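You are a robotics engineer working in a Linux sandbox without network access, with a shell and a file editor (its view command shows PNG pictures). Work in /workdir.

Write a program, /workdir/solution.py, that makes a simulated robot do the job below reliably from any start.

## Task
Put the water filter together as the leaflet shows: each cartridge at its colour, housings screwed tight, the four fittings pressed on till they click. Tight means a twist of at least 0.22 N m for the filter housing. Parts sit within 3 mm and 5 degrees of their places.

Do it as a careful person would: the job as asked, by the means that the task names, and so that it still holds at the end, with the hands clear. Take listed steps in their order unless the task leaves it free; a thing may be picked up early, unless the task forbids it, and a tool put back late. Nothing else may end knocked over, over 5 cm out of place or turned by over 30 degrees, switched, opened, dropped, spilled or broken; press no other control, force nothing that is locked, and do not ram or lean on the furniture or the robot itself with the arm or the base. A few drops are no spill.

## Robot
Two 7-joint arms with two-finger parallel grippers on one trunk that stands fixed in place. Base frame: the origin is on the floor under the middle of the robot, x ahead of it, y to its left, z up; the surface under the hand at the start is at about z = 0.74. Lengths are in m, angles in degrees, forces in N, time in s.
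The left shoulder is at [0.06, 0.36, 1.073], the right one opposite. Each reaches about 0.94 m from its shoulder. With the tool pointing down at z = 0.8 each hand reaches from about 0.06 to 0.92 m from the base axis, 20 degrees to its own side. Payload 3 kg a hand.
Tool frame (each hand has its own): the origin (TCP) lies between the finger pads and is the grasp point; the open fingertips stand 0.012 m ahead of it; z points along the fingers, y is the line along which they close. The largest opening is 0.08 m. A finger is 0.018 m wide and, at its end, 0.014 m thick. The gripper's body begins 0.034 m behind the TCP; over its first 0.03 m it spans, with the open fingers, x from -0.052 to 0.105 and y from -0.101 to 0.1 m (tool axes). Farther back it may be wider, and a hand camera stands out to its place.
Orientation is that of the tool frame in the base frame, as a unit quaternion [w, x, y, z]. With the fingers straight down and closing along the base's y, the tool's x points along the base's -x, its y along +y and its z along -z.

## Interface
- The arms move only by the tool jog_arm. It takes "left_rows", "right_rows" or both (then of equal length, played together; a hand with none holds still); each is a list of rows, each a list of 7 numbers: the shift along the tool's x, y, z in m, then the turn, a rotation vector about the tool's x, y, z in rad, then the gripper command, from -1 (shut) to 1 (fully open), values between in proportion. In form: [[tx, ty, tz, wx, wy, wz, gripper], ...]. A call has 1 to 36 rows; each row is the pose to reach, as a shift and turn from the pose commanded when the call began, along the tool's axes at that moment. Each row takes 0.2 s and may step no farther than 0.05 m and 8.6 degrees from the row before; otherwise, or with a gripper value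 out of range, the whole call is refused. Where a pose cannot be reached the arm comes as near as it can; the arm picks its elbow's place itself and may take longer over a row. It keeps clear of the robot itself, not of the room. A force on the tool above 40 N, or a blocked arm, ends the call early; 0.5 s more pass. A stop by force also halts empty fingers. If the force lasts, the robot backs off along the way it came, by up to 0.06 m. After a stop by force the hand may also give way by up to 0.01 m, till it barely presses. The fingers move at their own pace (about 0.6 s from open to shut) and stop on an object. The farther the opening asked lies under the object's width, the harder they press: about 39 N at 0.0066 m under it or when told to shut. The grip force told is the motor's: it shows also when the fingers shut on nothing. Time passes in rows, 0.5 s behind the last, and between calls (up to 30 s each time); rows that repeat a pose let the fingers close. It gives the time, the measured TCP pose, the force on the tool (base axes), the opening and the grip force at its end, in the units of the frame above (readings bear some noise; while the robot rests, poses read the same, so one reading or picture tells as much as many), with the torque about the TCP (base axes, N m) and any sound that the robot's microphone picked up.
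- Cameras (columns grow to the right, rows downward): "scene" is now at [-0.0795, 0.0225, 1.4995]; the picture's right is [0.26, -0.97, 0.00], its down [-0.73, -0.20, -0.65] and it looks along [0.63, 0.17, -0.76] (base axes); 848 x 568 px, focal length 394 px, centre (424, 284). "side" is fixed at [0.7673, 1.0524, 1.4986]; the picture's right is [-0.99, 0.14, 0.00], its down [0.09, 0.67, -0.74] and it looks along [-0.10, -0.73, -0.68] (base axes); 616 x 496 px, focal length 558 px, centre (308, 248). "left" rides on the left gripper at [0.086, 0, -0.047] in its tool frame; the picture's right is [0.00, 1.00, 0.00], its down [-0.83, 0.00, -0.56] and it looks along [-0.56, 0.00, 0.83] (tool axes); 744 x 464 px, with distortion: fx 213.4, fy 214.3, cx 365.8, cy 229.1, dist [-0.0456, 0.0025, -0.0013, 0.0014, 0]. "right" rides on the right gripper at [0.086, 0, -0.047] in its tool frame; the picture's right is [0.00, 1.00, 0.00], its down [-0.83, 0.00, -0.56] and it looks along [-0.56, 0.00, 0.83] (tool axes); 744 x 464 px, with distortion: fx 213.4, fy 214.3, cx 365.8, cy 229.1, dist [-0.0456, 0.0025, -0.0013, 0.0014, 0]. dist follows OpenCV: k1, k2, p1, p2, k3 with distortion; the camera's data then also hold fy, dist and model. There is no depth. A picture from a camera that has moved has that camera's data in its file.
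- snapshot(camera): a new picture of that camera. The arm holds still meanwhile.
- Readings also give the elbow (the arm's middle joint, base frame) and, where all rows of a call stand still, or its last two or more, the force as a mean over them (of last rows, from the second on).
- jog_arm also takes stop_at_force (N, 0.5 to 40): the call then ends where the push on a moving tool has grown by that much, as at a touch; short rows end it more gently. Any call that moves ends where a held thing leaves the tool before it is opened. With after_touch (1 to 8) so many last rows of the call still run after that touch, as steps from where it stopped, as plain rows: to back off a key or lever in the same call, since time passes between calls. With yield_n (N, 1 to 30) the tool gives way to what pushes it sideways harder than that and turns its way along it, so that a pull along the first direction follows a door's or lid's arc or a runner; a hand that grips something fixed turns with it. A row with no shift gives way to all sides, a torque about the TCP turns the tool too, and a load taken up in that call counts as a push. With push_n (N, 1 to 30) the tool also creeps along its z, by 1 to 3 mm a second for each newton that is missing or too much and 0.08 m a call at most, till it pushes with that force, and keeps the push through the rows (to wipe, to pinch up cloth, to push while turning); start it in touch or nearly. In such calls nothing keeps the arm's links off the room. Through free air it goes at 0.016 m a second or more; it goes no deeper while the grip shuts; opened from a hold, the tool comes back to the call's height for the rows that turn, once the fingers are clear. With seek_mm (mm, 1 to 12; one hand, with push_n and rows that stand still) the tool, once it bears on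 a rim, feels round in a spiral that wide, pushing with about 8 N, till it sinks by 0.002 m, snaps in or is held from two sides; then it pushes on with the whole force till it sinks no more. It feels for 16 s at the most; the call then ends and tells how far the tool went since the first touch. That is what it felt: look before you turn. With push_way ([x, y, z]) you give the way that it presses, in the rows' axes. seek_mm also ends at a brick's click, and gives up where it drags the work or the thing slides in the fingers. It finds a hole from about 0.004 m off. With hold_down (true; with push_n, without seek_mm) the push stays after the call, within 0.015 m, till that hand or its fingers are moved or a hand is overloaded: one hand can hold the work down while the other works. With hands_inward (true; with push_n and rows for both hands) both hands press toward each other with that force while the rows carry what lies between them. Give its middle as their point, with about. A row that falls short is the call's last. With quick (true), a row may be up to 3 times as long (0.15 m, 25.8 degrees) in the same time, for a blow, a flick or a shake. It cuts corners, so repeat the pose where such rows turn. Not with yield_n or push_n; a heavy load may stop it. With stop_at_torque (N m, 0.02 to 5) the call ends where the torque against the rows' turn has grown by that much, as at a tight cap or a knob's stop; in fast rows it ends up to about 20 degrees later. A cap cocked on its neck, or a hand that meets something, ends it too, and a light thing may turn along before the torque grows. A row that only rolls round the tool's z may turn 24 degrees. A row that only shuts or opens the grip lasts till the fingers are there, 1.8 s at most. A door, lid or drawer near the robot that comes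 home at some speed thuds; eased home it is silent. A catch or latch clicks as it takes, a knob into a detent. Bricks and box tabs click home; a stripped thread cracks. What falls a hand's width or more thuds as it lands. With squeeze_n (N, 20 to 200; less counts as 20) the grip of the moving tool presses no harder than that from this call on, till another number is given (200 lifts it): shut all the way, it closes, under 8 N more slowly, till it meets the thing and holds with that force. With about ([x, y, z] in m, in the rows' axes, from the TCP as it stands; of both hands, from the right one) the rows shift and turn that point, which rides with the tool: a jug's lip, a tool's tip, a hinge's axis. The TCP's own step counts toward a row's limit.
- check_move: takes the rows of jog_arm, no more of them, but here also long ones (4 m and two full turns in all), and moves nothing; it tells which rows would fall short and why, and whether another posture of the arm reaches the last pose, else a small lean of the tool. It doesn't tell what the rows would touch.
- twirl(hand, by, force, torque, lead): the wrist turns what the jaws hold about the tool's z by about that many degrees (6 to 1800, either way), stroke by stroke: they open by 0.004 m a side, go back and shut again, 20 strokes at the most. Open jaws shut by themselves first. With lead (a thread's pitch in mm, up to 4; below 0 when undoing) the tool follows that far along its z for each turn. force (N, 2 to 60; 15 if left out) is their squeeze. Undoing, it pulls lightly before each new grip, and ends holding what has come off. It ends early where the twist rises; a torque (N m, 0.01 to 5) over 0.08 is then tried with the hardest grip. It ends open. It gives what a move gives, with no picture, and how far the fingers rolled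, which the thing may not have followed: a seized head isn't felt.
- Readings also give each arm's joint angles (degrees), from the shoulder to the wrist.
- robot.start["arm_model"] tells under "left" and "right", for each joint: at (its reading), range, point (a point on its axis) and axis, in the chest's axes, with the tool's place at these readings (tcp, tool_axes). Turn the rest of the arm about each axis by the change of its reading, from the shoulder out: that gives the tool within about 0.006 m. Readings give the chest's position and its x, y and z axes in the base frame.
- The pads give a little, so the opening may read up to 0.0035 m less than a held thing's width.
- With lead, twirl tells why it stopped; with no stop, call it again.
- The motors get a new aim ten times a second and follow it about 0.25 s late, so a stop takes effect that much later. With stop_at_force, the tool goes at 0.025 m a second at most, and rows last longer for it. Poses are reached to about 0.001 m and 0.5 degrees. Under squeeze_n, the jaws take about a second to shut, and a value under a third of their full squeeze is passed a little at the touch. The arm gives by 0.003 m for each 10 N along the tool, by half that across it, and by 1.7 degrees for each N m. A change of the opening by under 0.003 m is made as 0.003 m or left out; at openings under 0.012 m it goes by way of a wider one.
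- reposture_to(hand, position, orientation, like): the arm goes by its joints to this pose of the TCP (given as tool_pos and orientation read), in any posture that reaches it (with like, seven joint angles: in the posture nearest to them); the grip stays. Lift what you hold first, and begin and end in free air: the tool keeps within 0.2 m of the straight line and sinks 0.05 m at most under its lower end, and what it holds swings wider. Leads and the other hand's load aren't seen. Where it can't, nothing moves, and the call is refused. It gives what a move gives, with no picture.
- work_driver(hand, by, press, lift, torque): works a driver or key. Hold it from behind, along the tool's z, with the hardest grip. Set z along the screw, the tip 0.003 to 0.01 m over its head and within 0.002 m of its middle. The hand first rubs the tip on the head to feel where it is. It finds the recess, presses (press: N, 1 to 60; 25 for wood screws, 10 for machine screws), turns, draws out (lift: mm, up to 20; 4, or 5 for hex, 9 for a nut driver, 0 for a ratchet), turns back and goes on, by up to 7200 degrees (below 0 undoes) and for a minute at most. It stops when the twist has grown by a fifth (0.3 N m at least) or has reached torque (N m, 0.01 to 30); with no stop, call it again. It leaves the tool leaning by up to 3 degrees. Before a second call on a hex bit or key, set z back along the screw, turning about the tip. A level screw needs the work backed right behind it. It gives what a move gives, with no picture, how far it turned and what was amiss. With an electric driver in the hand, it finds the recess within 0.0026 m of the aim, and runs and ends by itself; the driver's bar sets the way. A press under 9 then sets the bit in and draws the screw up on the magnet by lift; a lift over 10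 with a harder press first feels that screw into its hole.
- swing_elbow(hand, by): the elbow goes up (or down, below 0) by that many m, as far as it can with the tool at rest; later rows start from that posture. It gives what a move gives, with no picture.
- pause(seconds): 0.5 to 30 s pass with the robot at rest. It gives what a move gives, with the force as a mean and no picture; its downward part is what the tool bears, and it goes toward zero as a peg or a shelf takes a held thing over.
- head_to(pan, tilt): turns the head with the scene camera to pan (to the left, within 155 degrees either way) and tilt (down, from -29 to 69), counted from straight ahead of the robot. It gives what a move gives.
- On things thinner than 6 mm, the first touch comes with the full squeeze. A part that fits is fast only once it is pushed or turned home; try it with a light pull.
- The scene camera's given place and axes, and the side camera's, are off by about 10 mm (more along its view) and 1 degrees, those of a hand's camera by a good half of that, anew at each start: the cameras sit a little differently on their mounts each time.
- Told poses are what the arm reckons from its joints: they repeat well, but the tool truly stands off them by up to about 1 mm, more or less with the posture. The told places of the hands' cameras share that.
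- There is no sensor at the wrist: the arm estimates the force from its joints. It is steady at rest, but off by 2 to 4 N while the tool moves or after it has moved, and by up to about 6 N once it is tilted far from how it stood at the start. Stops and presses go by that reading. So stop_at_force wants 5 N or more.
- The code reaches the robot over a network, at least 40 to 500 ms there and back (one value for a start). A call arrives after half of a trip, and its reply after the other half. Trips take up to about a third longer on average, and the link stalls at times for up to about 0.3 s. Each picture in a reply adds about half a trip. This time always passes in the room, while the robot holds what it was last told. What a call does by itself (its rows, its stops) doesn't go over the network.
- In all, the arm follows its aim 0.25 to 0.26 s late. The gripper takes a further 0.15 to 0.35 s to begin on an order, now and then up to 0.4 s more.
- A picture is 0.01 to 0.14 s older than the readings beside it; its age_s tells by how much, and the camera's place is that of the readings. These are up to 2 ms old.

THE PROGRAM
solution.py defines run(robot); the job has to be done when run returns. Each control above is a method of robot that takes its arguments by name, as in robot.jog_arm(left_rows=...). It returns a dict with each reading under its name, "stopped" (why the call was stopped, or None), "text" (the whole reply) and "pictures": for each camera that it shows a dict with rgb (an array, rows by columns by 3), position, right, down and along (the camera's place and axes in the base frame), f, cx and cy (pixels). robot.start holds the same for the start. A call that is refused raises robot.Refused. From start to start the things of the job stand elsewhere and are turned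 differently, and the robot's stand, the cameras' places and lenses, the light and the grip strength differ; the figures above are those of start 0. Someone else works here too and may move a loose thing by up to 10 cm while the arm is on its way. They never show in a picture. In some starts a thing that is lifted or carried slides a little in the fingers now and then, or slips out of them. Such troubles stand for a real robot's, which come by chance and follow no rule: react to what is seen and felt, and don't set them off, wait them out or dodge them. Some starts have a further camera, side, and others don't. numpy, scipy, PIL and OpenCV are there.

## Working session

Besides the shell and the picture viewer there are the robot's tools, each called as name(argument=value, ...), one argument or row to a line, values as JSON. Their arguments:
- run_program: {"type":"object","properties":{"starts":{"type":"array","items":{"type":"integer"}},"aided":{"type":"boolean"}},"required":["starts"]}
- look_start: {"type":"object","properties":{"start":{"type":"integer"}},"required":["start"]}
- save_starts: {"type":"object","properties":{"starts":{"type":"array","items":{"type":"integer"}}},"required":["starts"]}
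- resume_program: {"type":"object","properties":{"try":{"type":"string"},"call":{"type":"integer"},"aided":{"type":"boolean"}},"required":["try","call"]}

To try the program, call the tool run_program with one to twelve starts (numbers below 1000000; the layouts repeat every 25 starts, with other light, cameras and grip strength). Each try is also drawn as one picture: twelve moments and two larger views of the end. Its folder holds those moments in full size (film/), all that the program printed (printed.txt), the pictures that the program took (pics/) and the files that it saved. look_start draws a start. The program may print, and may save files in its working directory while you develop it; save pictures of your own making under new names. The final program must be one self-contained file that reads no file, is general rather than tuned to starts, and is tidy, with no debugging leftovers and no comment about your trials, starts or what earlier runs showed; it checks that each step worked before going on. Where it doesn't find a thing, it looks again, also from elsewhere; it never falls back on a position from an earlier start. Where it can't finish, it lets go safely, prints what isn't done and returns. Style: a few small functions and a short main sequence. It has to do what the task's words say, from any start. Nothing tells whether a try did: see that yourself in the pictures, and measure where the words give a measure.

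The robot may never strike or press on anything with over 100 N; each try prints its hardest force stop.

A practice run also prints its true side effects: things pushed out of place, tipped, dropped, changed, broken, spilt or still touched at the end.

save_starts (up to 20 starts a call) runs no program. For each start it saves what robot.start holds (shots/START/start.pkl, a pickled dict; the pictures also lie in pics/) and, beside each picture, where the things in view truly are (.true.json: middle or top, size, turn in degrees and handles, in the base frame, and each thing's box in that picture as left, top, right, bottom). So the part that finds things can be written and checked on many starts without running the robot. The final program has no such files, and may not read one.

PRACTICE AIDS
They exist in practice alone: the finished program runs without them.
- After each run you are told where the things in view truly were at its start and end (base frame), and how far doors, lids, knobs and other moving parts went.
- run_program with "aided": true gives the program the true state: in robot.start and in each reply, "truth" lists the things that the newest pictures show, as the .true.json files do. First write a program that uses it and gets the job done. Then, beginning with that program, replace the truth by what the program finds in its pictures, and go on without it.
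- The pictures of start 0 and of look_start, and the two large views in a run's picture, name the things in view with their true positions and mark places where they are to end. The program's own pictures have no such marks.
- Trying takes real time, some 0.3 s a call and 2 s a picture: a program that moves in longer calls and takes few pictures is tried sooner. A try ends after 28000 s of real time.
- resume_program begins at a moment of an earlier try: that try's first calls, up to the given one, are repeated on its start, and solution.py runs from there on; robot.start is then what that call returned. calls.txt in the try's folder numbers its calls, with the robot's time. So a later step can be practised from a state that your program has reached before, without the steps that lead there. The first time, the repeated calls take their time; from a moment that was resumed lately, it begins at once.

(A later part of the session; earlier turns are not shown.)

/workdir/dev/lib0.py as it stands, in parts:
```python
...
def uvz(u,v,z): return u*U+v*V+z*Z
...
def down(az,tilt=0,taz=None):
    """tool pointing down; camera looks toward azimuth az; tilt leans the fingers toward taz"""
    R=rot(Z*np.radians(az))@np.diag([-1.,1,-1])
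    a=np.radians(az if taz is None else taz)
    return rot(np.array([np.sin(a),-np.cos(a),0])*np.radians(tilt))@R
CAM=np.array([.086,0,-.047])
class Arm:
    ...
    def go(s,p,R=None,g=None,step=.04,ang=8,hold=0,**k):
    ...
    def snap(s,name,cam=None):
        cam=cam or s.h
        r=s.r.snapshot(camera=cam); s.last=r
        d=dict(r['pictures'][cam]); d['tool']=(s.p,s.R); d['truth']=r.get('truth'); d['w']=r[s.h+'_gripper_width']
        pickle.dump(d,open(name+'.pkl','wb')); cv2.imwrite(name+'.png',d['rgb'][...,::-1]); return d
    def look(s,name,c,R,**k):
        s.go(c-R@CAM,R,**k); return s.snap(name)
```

```bash
cd /workdir; ls -R runs | head -40; cat runs/003_start3/calls.txt; sed -i 's/r=s.r.snapshot(camera=cam); s.last=r/r=s.r.snapshot(camera=cam)/; s/d\[.w.\]=r\[s.h/d["w"]=s.last[s.h/' dev/lib0.py
cat > dev/e1.py <<'E'
def run(robot):
    L=Arm(robot,'left')
    L.go(L.p+Z*0.0,down(-45))
    L.look('leaf0',uvz(.86,-.30,1.02),down(-30,30))
    L.look('leaf1',uvz(.75,-.35,1.0),down(-45,25))
    L.look('leaf2',uvz(.80,-.31,.93),down(-45,25))
    L.look('leaf3',uvz(.90,-.30,.93),down(-20,30))
    for i,u in enumerate((.80,.67,.53)):
        L.look(f'base{i}',uvz(u,-.19,.92),down(-45,0))
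    L.look('seal',uvz(.70,-.06,.88),down(-45,0))
    L.look('fit',uvz(.88,-.06,.92),down(-15,10))
    L.go(L.p+Z*.1)
    print(robot.snapshot(camera='left')['text'])
E
cat dev/lib0.py dev/e1.py > solution.py
```

```text
runs:
003_start3

runs/003_start3:
calls.txt
film
film.png
pics
printed.txt
solution.py

runs/003_start3/film:
00_0s.png
01_0s.png
02_0s.png
03_5s.png
04_5s.png
05_5s.png
06_5s.png
07_5s.png
08_5s.png
09_6s.png
10_6s.png
11_6s.png

runs/003_start3/pics:
000_left.json
000_left.png
000_right.json
000_right.png
000_scene.json
000_scene.png
000_side.json
000_side.png
004_left.json
004_left.png
1 1.8 s jog_arm
2 5.4 s jog_arm
3 5.6 s snapshot
```

run_program(
  starts=[3],
  aided=true,
)

```text
start 3: the program ran to its end; ended at 22 s after 21 calls; force stops 0; side effects: none; picture: runs/004_start3/film.png
truly, at the start (base frame, m): filter base middle [0.657, 0.292, 0.765], turned -137.0 degrees; housing seal middle [0.641, 0.465, 0.758], turned -129.0 degrees; sediment cartridge middle [0.825, 0.506, 0.785], turned -142.0 degrees; housing seal middle [0.591, 0.402, 0.758], turned -129.0 degrees; carbon cartridge middle [0.894, 0.563, 0.785], turned -148.0 degrees; housing seal middle [0.542, 0.34, 0.758], turned -129.0 degrees; mineral cartridge middle [0.942, 0.522, 0.785], turned -149.0 degrees; filter housing middle [0.513, 0.091, 0.794], turned -153.0 degrees; filter housing middle [0.424, 0.155, 0.794], turned -162.0 degrees; filter housing middle [0.441, 0.004, 0.794], turned -133.0 degrees; spout middle [0.792, 0.672, 0.801], turned -130.0 degrees; tap knob middle [0.702, 0.533, 0.758], turned -130.0 degrees; inlet elbow middle [0.764, 0.617, 0.766], turned -130.0 degrees; drain stopper middle [0.734, 0.571, 0.762],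 turned -130.0 degrees; feeder leaflet middle [0.651, -0.015, 0.873], turned 45.0 degrees; seal board middle [0.592, 0.402, 0.749], turned -128.0 degrees
truly, at the end (base frame, m): filter base middle [0.657, 0.292, 0.765], turned -137.0 degrees; housing seal middle [0.641, 0.465, 0.758], turned -129.0 degrees; sediment cartridge middle [0.825, 0.506, 0.785], turned -142.0 degrees; housing seal middle [0.591, 0.402, 0.758], turned -129.0 degrees; carbon cartridge middle [0.894, 0.563, 0.785], turned -148.0 degrees; housing seal middle [0.542, 0.34, 0.758], turned -129.0 degrees; mineral cartridge middle [0.942, 0.522, 0.785], turned -149.0 degrees; filter housing middle [0.513, 0.091, 0.794], turned -153.0 degrees; filter housing middle [0.424, 0.155, 0.794], turned -162.0 degrees; filter housing middle [0.441, 0.004, 0.794], turned -133.0 degrees; spout middle [0.792, 0.672, 0.801], turned -130.0 degrees; tap knob middle [0.702, 0.533, 0.758], turned -130.0 degrees; inlet elbow middle [0.764, 0.617, 0.766], turned -130.0 degrees; drain stopper middle [0.734, 0.571, 0.762], turned -130.0 degrees; fittings board middle [0.753, 0.594, 0.751], turned -130.0 degrees; feeder leaflet middle [0.651, -0.015, 0.873], turned 45.0 degrees
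go err 0.0005 0.16 t 1.8 [0.4209 0.4242 1.0606] F [0.3, 1.8, 2.5] T [-0.14, -0.05, -0.16] w 0.08 0.1 q [0.2, -32.1, -9.7, 151.1, -5.9, 60.9, -50.3] None
go err 0.0026 0.15 t 5.0 [0.9051 0.3465 1.0249] F [1.5, 1.5, 1.3] T [-0.16, -0.06, -0.29] w 0.08 0.0 q [1.8, 47.6, -4.9, 62.4, 26.0, 46.4, -44.9] None
go err 0.0010 0.40 t 6.6 [0.8467 0.2146 0.9934] F [1.5, 1.8, 1.6] T [-0.12, -0.02, -0.33] w 0.08 0.0 q [9.4, 40.6, -1.3, 76.6, 21.9, 44.1, -49.5] None
go err 0.0010 0.23 t 8.1 [0.855  0.2771 0.9239] F [2.1, 1.2, 2.7] T [0.02, 0.07, -0.33] w 0.08 0.0 q [4.6, 46.2, -0.9, 76.8, 26.4, 40.6, -58.8] None
go err 0.0012 0.36 t 9.7 [0.9412 0.3904 0.9313] F [0.1, 0.0, 1.2] T [-0.05, -0.16, -0.18] w 0.08 0.0 q [0.1, 65.2, -7.8, 45.4, 25.9, 44.1, -36.3] None
go err 0.0009 0.43 t 11.5 [0.7601 0.3702 0.8733] F [1.6, 1.1, 0.8] T [-0.22, 0.04, 0.0] w 0.08 0.1 q [10.5, 40.4, -13.7, 90.5, 11.5, 50.2, -52.2] None
go err 0.0007 0.31 t 13.3 [0.669  0.278  0.8733] F [1.4, 1.1, 2.2] T [-0.13, 0.02, -0.08] w 0.08 0.0 q [19.9, 27.2, -12.7, 112.8, 9.0, 41.1, -43.5] None
go err 0.0008 0.14 t 15.9 [0.5704 0.179  0.873 ] F [0.0, 1.6, 1.4] T [-0.16, -0.19, -0.09] w 0.08 0.0 q [-4.7, 18.4, 23.7, 128.8, -13.0, 35.0, -16.2] None
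go err 0.0009 0.12 t 17.9 [0.5978 0.3922 0.8336] F [0.9, 1.0, 2.4] T [-0.26, 0.05, -0.14] w 0.08 0.1 q [-20.7, 22.5, 16.3, 129.2, -12.5, 29.7, -39.7] None
go err 0.0009 0.25 t 20.1 [0.7542 0.5564 0.888 ] F [1.3, 0.8, 1.6] T [-0.15, -0.02, -0.08] w 0.08 0.1 q [-25.9, 38.8, 10.9, 92.9, -2.1, 40.4, -31.1] None
go err 0.0013 0.20 t 21.4 [0.7548 0.5555 0.9873] F [1.6, 1.1, 0.0] T [-0.19, 0.02, -0.12] w 0.08 0.1 q [-26.2, 31.0, 11.6, 90.1, -0.9, 50.9, -31.1] None
taken
```

```bash
cd /workdir; ls runs/004_start3; python3 -c "
import cv2,numpy as np
r='runs/004_start3/'
ims=[cv2.resize(cv2.imread(r+f'leaf{i}.png')[::-1,::-1],None,fx=1.3,fy=1.3,interpolation=cv2.INTER_CUBIC) for i in range(4)]
cv2.imwrite('tmp/a.png',np.vstack([np.hstack(ims[:2]),np.hstack(ims[2:])]))
ims=[cv2.resize(cv2.imread(r+f'{i}.png')[::-1,::-1],None,fx=1.3,fy=1.3,interpolation=cv2.INTER_CUBIC) for i in ('base0','base2','seal','fit')]
cv2.imwrite('tmp/b.png',np.vstack([np.hstack(ims[:2]),np.hstack(ims[2:])]))
"
```

```text
base0.pkl
base0.png
base1.pkl
base1.png
base2.pkl
base2.png
calls.txt
film
film.png
fit.pkl
fit.png
leaf0.pkl
leaf0.png
leaf1.pkl
leaf1.png
leaf2.pkl
leaf2.png
leaf3.pkl
leaf3.png
pics
printed.txt
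seal.pkl
seal.png
solution.py
```

View /workdir/tmp/a.png

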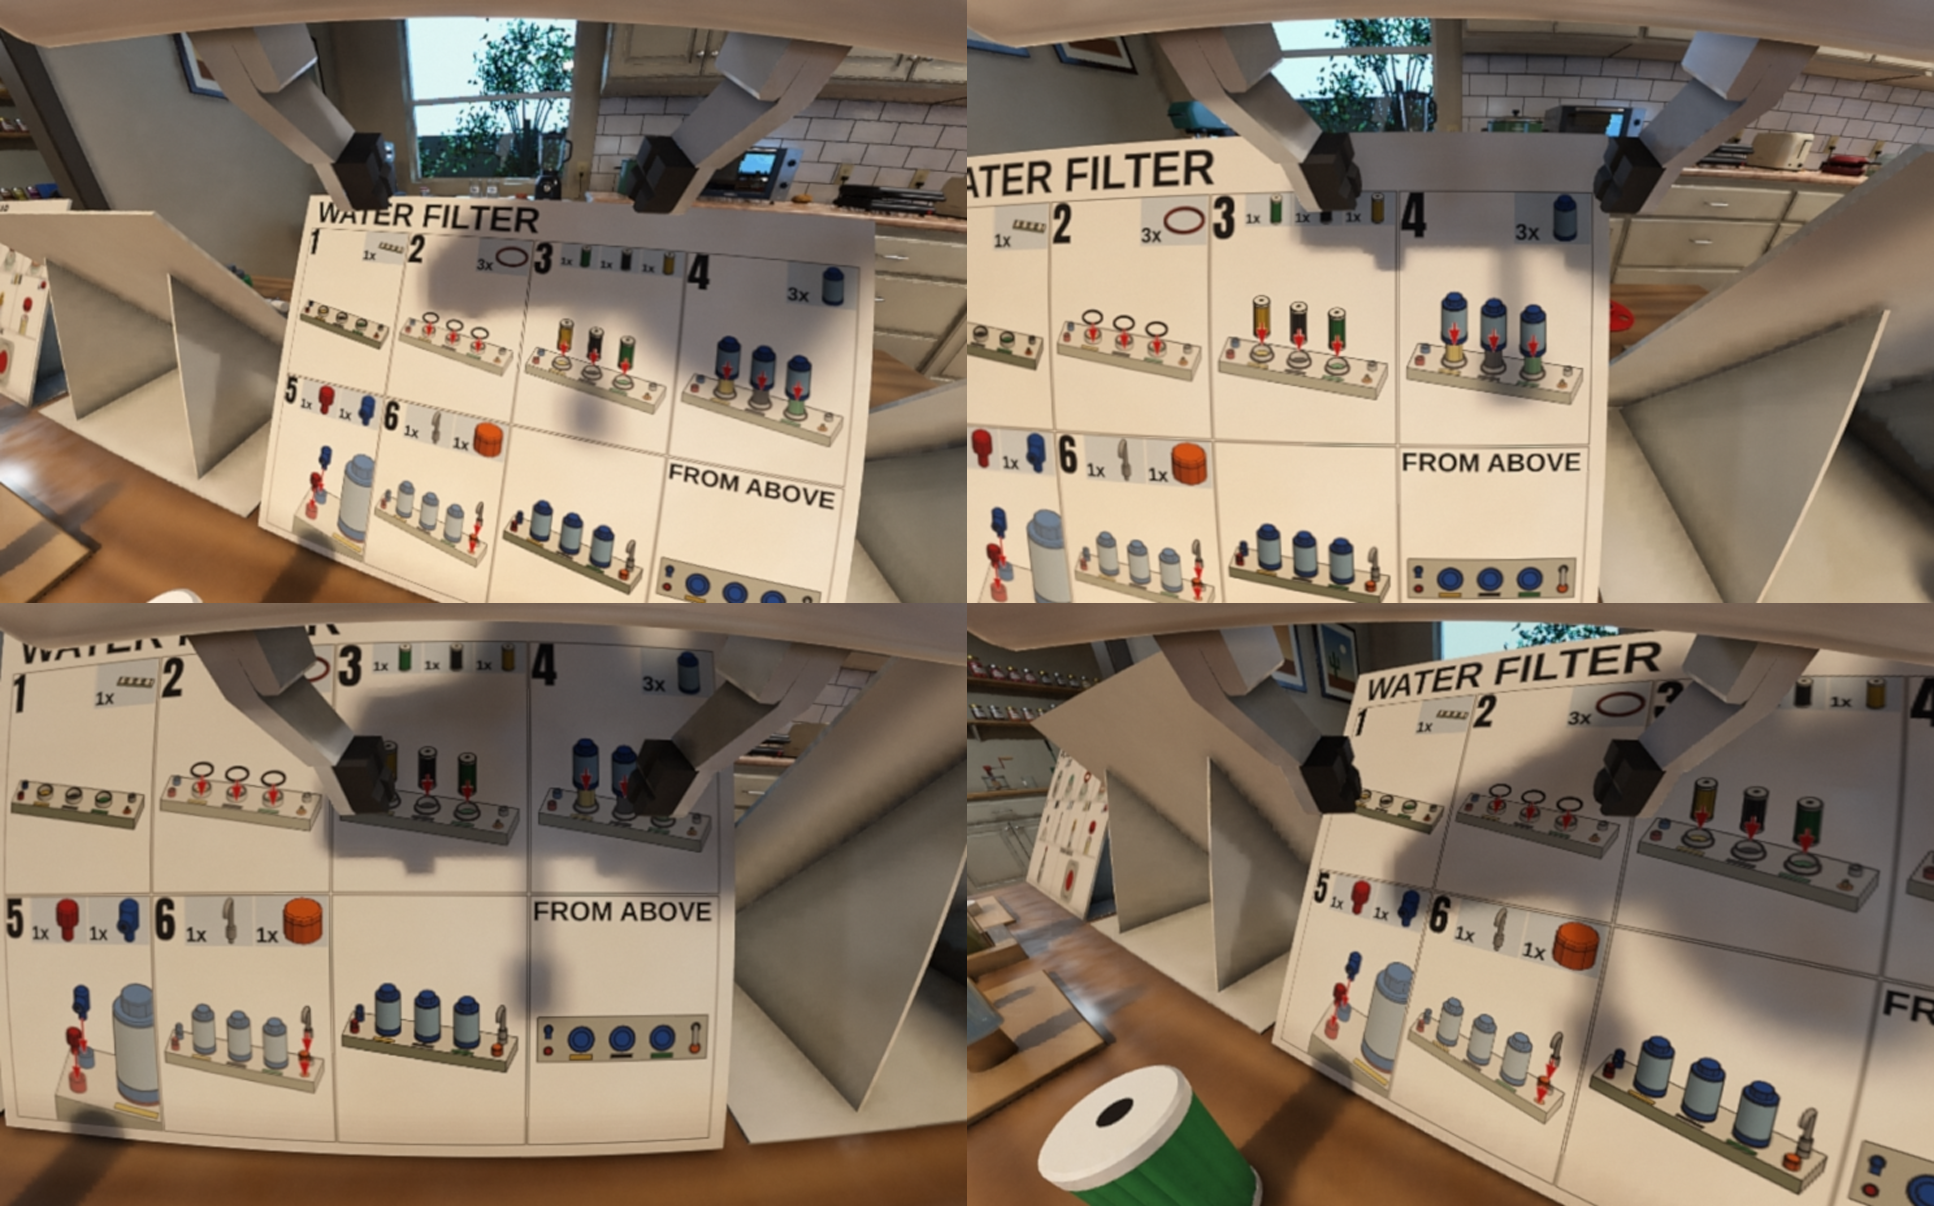

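View /workdir/tmp/b.png

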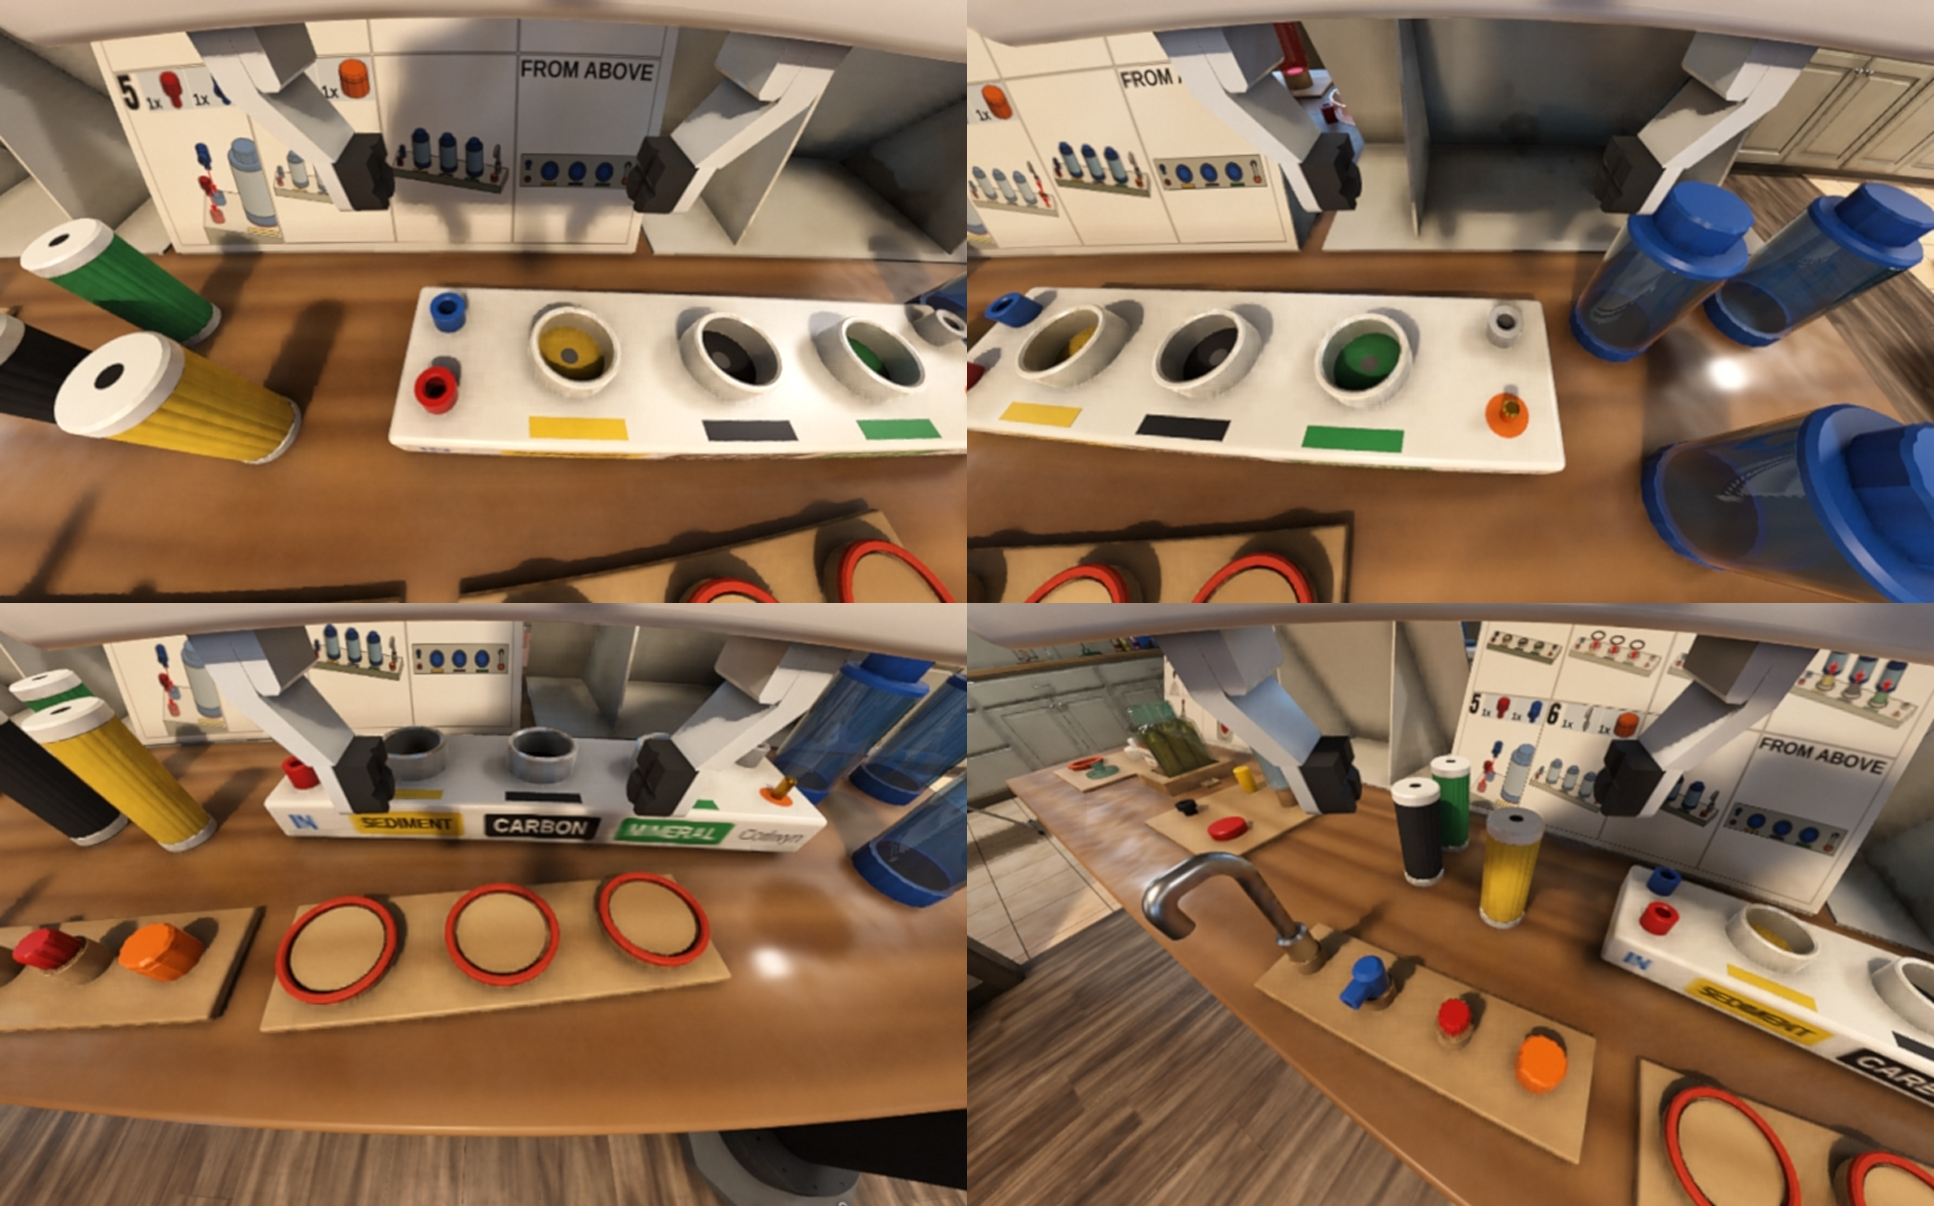

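View /workdir/runs/004_start3/film.png

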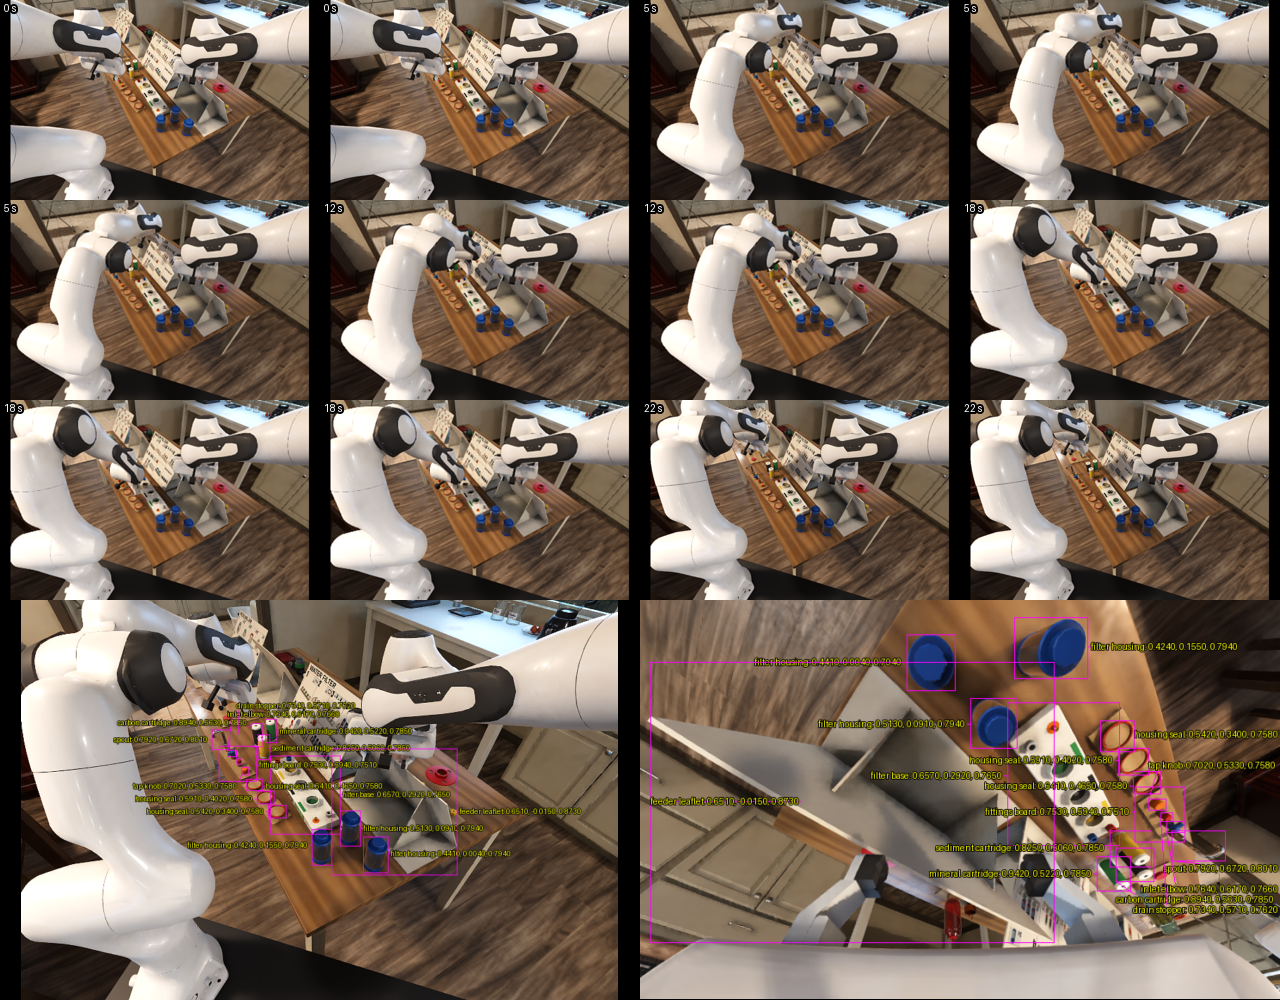

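```bash
cd /workdir; ls runs/004_start3/film runs/004_start3/pics; python3 -c "
import pickle
d=pickle.load(open('runs/004_start3/fit.pkl','rb'))
for t in d['truth']: print(t)
"; python3 -c "
import cv2,numpy as np
r='runs/004_start3/'
a=cv2.imread(r+'leaf2.png')[::-1,::-1][220:420,0:570]
cv2.imwrite('tmp/a.png',cv2.resize(a,None,fx=3.3,fy=3.3,interpolation=cv2.INTER_CUBIC))"
```

```text
runs/004_start3/film:
00_0s.png
01_0s.png
02_5s.png
03_5s.png
04_5s.png
05_12s.png
06_12s.png
07_18s.png
08_18s.png
09_18s.png
10_22s.png
11_22s.png

runs/004_start3/pics:
000_left.json
000_left.png
000_right.json
000_right.png
000_scene.json
000_scene.png
000_side.json
000_side.png
004_left.json
004_left.png
006_left.json
006_left.png
008_left.json
008_left.png
010_left.json
010_left.png
013_left.json
013_left.png
015_left.json
015_left.png
017_left.json
017_left.png
020_left.json
020_left.png
022_left.json
022_left.png
024_left.json
024_left.png
{'name': 'filter base', 'centre': [0.657, 0.292, 0.765], 'size': [0.37, 0.096, 0.05], 'yaw': -137.0, 'tilt': 0, 'foot_top_z': [0.74, 0.79]}
{'name': 'housing seal', 'centre': [0.641, 0.465, 0.758], 'size': [0.057, 0.057, 0.004], 'yaw': -129.0, 'tilt': 0, 'foot_top_z': [0.756, 0.761]}
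{'name': 'sediment cartridge', 'centre': [0.825, 0.506, 0.785], 'size': [0.038, 0.038, 0.09], 'yaw': -142.0, 'tilt': 0, 'foot_top_z': [0.74, 0.83]}
{'name': 'housing seal', 'centre': [0.591, 0.402, 0.758], 'size': [0.057, 0.057, 0.004], 'yaw': -129.0, 'tilt': 0, 'foot_top_z': [0.756, 0.761]}
{'name': 'carbon cartridge', 'centre': [0.894, 0.563, 0.785], 'size': [0.038, 0.038, 0.09], 'yaw': -148.0, 'tilt': 0, 'foot_top_z': [0.74, 0.83]}
{'name': 'housing seal', 'centre': [0.542, 0.34, 0.758], 'size': [0.057, 0.057, 0.004], 'yaw': -129.0, 'tilt': 0, 'foot_top_z': [0.756, 0.761]}
{'name': 'mineral cartridge', 'centre': [0.942, 0.522, 0.785], 'size': [0.038, 0.038, 0.09], 'yaw': -149.0, 'tilt': 0, 'foot_top_z': [0.74, 0.83]}
{'name': 'filter housing', 'centre': [0.513, 0.091, 0.794], 'size': [0.057, 0.057, 0.108], 'yaw': -153.0, 'tilt': 0, 'foot_top_z': [0.74, 0.848]}
{'name': 'filter housing', 'centre': [0.424, 0.155, 0.794], 'size': [0.057, 0.057, 0.108], 'yaw': -162.0, 'tilt': 0, 'foot_top_z': [0.74, 0.848]}
{'name': 'filter housing', 'centre': [0.441, 0.004, 0.794], 'size': [0.057, 0.057, 0.108], 'yaw': -133.0, 'tilt': 0, 'foot_top_z': [0.74, 0.848]}
{'name': 'spout', 'centre': [0.792, 0.672, 0.801], 'size': [0.019, 0.053, 0.106], 'yaw': -130.0, 'tilt': 3, 'foot_top_z': [0.747, 0.855]}
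{'name': 'tap knob', 'centre': [0.702, 0.533, 0.758], 'size': [0.025, 0.025, 0.019], 'yaw': -130.0, 'tilt': 0, 'foot_top_z': [0.748, 0.767]}
{'name': 'inlet elbow', 'centre': [0.764, 0.617, 0.766], 'size': [0.018, 0.029, 0.036], 'yaw': -130.0, 'tilt': 0, 'foot_top_z': [0.749, 0.784]}
{'name': 'drain stopper', 'centre': [0.734, 0.571, 0.762], 'size': [0.018, 0.018, 0.026], 'yaw': -130.0, 'tilt': 0, 'foot_top_z': [0.748, 0.775]}
{'name': 'fittings board', 'centre': [0.753, 0.594, 0.751], 'size': [0.22, 0.064, 0.022], 'yaw': -130.0, 'tilt': 0, 'foot_top_z': [0.74, 0.762]}
{'name': 'feeder leaflet', 'centre': [0.651, -0.015, 0.873], 'size': [0.42, 0.193, 0.265], 'yaw': 45.0, 'tilt': 0, 'foot_top_z': [0.74, 1.005]}
```

View /workdir/tmp/a.png

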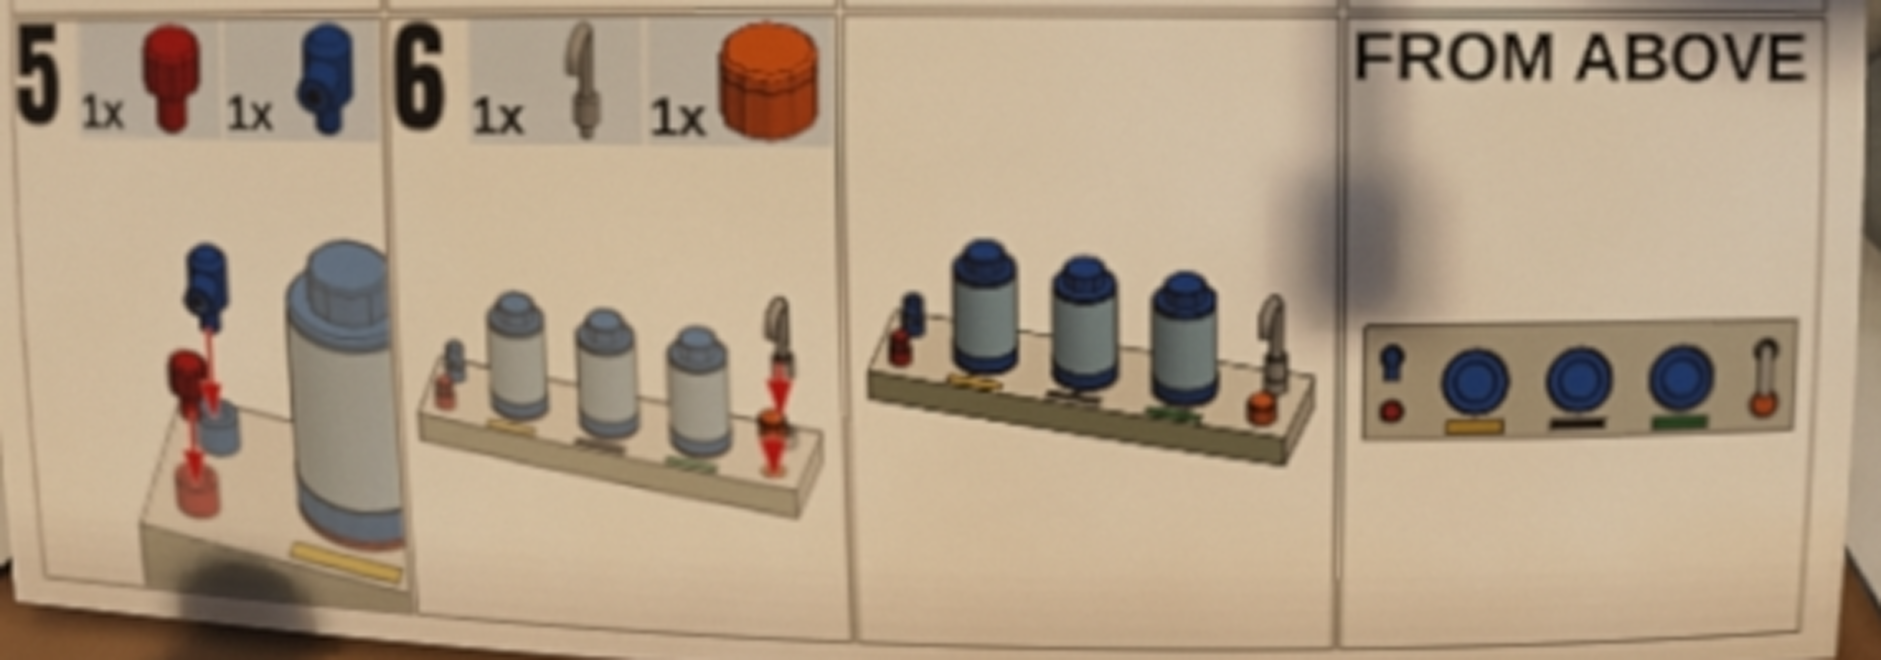

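```bash
cd /workdir; cat > dev/e2.py <<'E'
def run(robot):
    L=Arm(robot,'left'); Rr=Arm(robot,'right')
    Rr.go(np.array([.42,-.15,1.15]),down(45))
    R=down(90,56); Rr.go(np.array([.45,-.10,1.19])-R@CAM,R)
    for az in (0,45,90,-45,-90):
        L.go(np.array([.45,.17,1.15]),down(az)); Rr.last=L.last
        d=Rr.snap(f'hand{az}'); d['ltool']=(L.p,L.R); pickle.dump(d,open(f'hand{az}.pkl','wb'))
    L.go(np.array([.5,.35,1.05]),down(-45)); Rr.last=L.last
    Rr.go(np.array([.35,-.40,1.10]),down(0)); L.last=Rr.last
    c=np.array([.657,.292,.77])
    i=0
    for az,tilt,du,h in ((-45,0,0,.15),(-45,-15,0,.17),(0,0,-.03,.15),(45,0,-.05,.16),(90,0,0,.16),(135,0,0,.17),(135,-15,0.05,.17),(-90,0,0,.16),(-135,0,0,.16),(-45,-25,.0,.2)):
        R=down(az,tilt); al=R@np.array([-.56,0,.83])
        L.look(f'cal{i}',c+U*du-al*h/-al[2],R); i+=1
    for g in (1,.5,0,-.5,-1):
        L.go(np.array([.657,.292,.85])+V*.0,down(-45),g=g,hold=4); L.snap(f'fing{g}')
    L.go(L.p,g=1,hold=2)
    for j,(du,az) in enumerate(((.13,-45),(.0,-45),(-.13,-45))):
        L.go(c+U*du+V*.0+Z*.05,down(az,0)); L.snap(f'near{j}')
    L.go(L.p+Z*.06)
    L.go(np.array([.591,.402,.80]),down(-45,0)); L.snap('seal0')
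    L.go(np.array([.591,.402,.785])+V*.0,down(-45,0)); L.snap('seal1')
    L.go(np.array([.591,.402,.81])+V*.03,down(-45,25)); L.snap('seal2')
    L.go(L.p+Z*.1+V*.05)
    for j,p in enumerate(((.718,.552),(.764,.617))):
        L.go(np.array([*p,.90])+V*.10,down(-30,30))
        L.go(np.array([*p,.80])+V*.06,down(-30,30)); L.snap(f'fit{j}')
        L.go(np.array([*p,.90])+V*.10,down(-30,30))
    L.go(np.array([.764,.617,.90]),down(30,10)); L.snap('fit2')
    L.go(np.array([.72,.56,.87]),down(45,10)); L.snap('fit3')
    L.go(np.array([.6,.4,.95]),down(-45,0))
    L.go(np.array([.424,.155,.88]),down(-45,0)); L.snap('hou0')
    L.go(np.array([.424,.155,.88])+V*.08,down(-45,30)); 
    L.go(np.array([.424,.155,.84])+V*.07,down(-45,40)); L.snap('hou1')
    L.go(L.p+Z*.1+V*.05)
E
cat dev/lib0.py dev/e2.py > solution.py
```

```text
(no output)
```

run_program(
  starts=[3],
  aided=true,
)

```text
start 3: the program ran to its end; ended at 78 s after 78 calls; force stops 0; side effects: none; picture: runs/005_start3/film.png
truly, at the start (base frame, m): filter base middle [0.657, 0.292, 0.765], turned -137.0 degrees; housing seal middle [0.641, 0.465, 0.758], turned -129.0 degrees; sediment cartridge middle [0.825, 0.506, 0.785], turned -142.0 degrees; housing seal middle [0.591, 0.402, 0.758], turned -129.0 degrees; carbon cartridge middle [0.894, 0.563, 0.785], turned -148.0 degrees; housing seal middle [0.542, 0.34, 0.758], turned -129.0 degrees; mineral cartridge middle [0.942, 0.522, 0.785], turned -149.0 degrees; filter housing middle [0.513, 0.091, 0.794], turned -153.0 degrees; filter housing middle [0.424, 0.155, 0.794], turned -162.0 degrees; filter housing middle [0.441, 0.004, 0.794], turned -133.0 degrees; spout middle [0.792, 0.672, 0.801], turned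 -130.0 degrees; tap knob middle [0.702, 0.533, 0.758], turned -130.0 degrees; inlet elbow middle [0.764, 0.617, 0.766], turned -130.0 degrees; drain stopper middle [0.734, 0.571, 0.762], turned -130.0 degrees; feeder leaflet middle [0.651, -0.015, 0.873], turned 45.0 degrees; seal board middle [0.592, 0.402, 0.749], turned -128.0 degrees
truly, at the end (base frame, m): filter base middle [0.657, 0.292, 0.765], turned -137.0 degrees; housing seal middle [0.641, 0.465, 0.758], turned -129.0 degrees; sediment cartridge middle [0.825, 0.506, 0.785], turned -142.0 degrees; housing seal middle [0.591, 0.402, 0.758], turned -129.0 degrees; carbon cartridge middle [0.894, 0.563, 0.785], turned -148.0 degrees; housing seal middle [0.542, 0.34, 0.758], turned -129.0 degrees; mineral cartridge middle [0.942, 0.522, 0.785], turned -149.0 degrees; filter housing middle [0.513, 0.091, 0.794], turned -153.0 degrees; filter housing middle [0.424, 0.155, 0.794], turned -162.0 degrees; filter housing middle [0.441, 0.004, 0.794], turned -133.0 degrees; spout middle [0.792, 0.672, 0.801], turned -130.0 degrees; tap knob middle [0.702, 0.533, 0.758], turned -130.0 degrees; inlet elbow middle [0.764, 0.617, 0.766], turned -130.0 degrees; drain stopper middle [0.734, 0.571, 0.762], turned -130.0 degrees; seal board middle [0.592, 0.402, 0.749], turned -128.0 degrees; feeder leaflet middle [0.651, -0.015, 0.873], turned 45.0 degrees
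.1492 151.50 t 55.0 [0.6782 0.3287 0.8814] F [1.7, 0.6, 2.4] T [-0.09, 0.08, -0.16] w 0.0796 0.1 q [69.6, 70.1, -80.3, 114.3, 88.2, 69.8, 118.7] None
go err 0.1606 152.19 t 56.0 [0.6782 0.3287 0.8814] F [1.7, 0.6, 2.4] T [-0.08, 0.09, -0.17] w 0.0796 0.0 q [69.6, 70.1, -80.3, 114.3, 88.2, 69.8, 118.7] None
go err 0.0010 0.13 t 57.4 [0.6419 0.364  0.9812] F [2.8, 0.3, 1.5] T [0.0, 0.26, -0.17] w 0.0796 0.1 q [74.6, 64.2, -93.0, 120.4, 79.0, 76.6, 116.7] None
go err 0.2650 162.64 t 58.3 [0.6425 0.3698 0.9789] F [1.5, 0.5, 1.2] T [-0.01, 0.12, -0.16] w 0.0796 0.0 q [72.2, 77.9, -98.1, 119.9, 88.4, 88.8, 118.7] None
go err 0.2892 162.64 t 59.1 [0.6423 0.3698 0.9791] F [1.6, 1.0, 1.8] T [-0.08, 0.11, -0.17] w 0.0796 0.1 q [72.2, 77.9, -98.1, 119.9, 88.4, 88.8, 118.7] None
go err 0.2650 162.64 t 60.1 [0.6423 0.3698 0.9791] F [1.6, 1.0, 1.9] T [-0.1, 0.09, -0.16] w 0.0796 0.1 q [72.2, 77.9, -98.1, 119.9, 88.4, 88.8, 118.7] None
go err 0.3315 162.64 t 60.9 [0.6423 0.3698 0.9791] F [1.6, 1.0, 1.9] T [-0.09, 0.1, -0.14] w 0.0796 0.1 q [72.2, 77.9, -98.1, 119.9, 88.4, 88.8, 118.7] None
go err 0.3496 162.64 t 61.7 [0.6423 0.3698 0.9791] F [1.6, 1.0, 1.9] T [-0.1, 0.1, -0.14] w 0.0796 0.1 q [72.2, 77.9, -98.1, 119.9, 88.4, 88.8, 118.7] None
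go err 0.3315 162.64 t 62.7 [0.6423 0.3698 0.9791] F [1.6, 1.0, 1.9] T [-0.1, 0.1, -0.16] w 0.0796 0.1 q [72.2, 77.9, -98.1, 119.9, 88.4, 88.8, 118.7] None
go err 0.0008 0.47 t 67.1 [0.764  0.6174 0.8993] F [1.0, 0.2, 1.1] T [0.01, 0.03, -0.04] w 0.0796 0.0 q [28.3, 81.7, -83.5, 80.4, 84.8, 76.0, -22.1] None
go err 0.0006 0.76 t 68.3 [0.7196 0.5601 0.8704] F [1.6, 2.1, 0.9] T [-0.17, 0.11, -0.1] w 0.0796 0.1 q [42.4, 82.2, -82.3, 96.4, 84.3, 71.4, -7.7] None
go err 0.0011 0.56 t 71.5 [0.5995 0.401  0.9498] F [0.4, 1.5, 2.6] T [-0.09, -0.23, -0.13] w 0.0796 0.1 q [73.0, 67.5, -91.9, 122.0, 69.8, 79.7, -93.1] None
go err 0.0019 0.25 t 73.8 [0.4234 0.1532 0.8798] F [0.8, 0.9, 1.7] T [-0.12, 0.05, -0.2] w 0.0796 0.1 q [123.6, 73.8, -90.2, 145.8, 80.4, 76.8, -65.9] None
go err 0.0012 0.34 t 75.4 [0.3686 0.2119 0.8802] F [1.8, 0.3, 0.9] T [0.05, -0.15, -0.26] w 0.0796 0.0 q [142.2, 70.7, -90.9, 173.1, 118.8, 66.6, -87.5] None
go err 0.0009 0.58 t 76.4 [0.374  0.2052 0.8398] F [1.7, 0.9, 0.9] T [-0.02, -0.06, -0.25] w 0.0796 0.0 q [136.8, 67.0, -77.0, 172.4, 143.7, 64.7, -99.2] None
go err 0.0519 0.29 t 78.0 [0.357  0.224  0.8942] F [2.7, -1.2, 0.9] T [0.23, 0.04, -0.3] w 0.0796 0.1 q [163.6, 29.3, -126.2, 173.6, 125.0, 30.5, -122.2] None
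```

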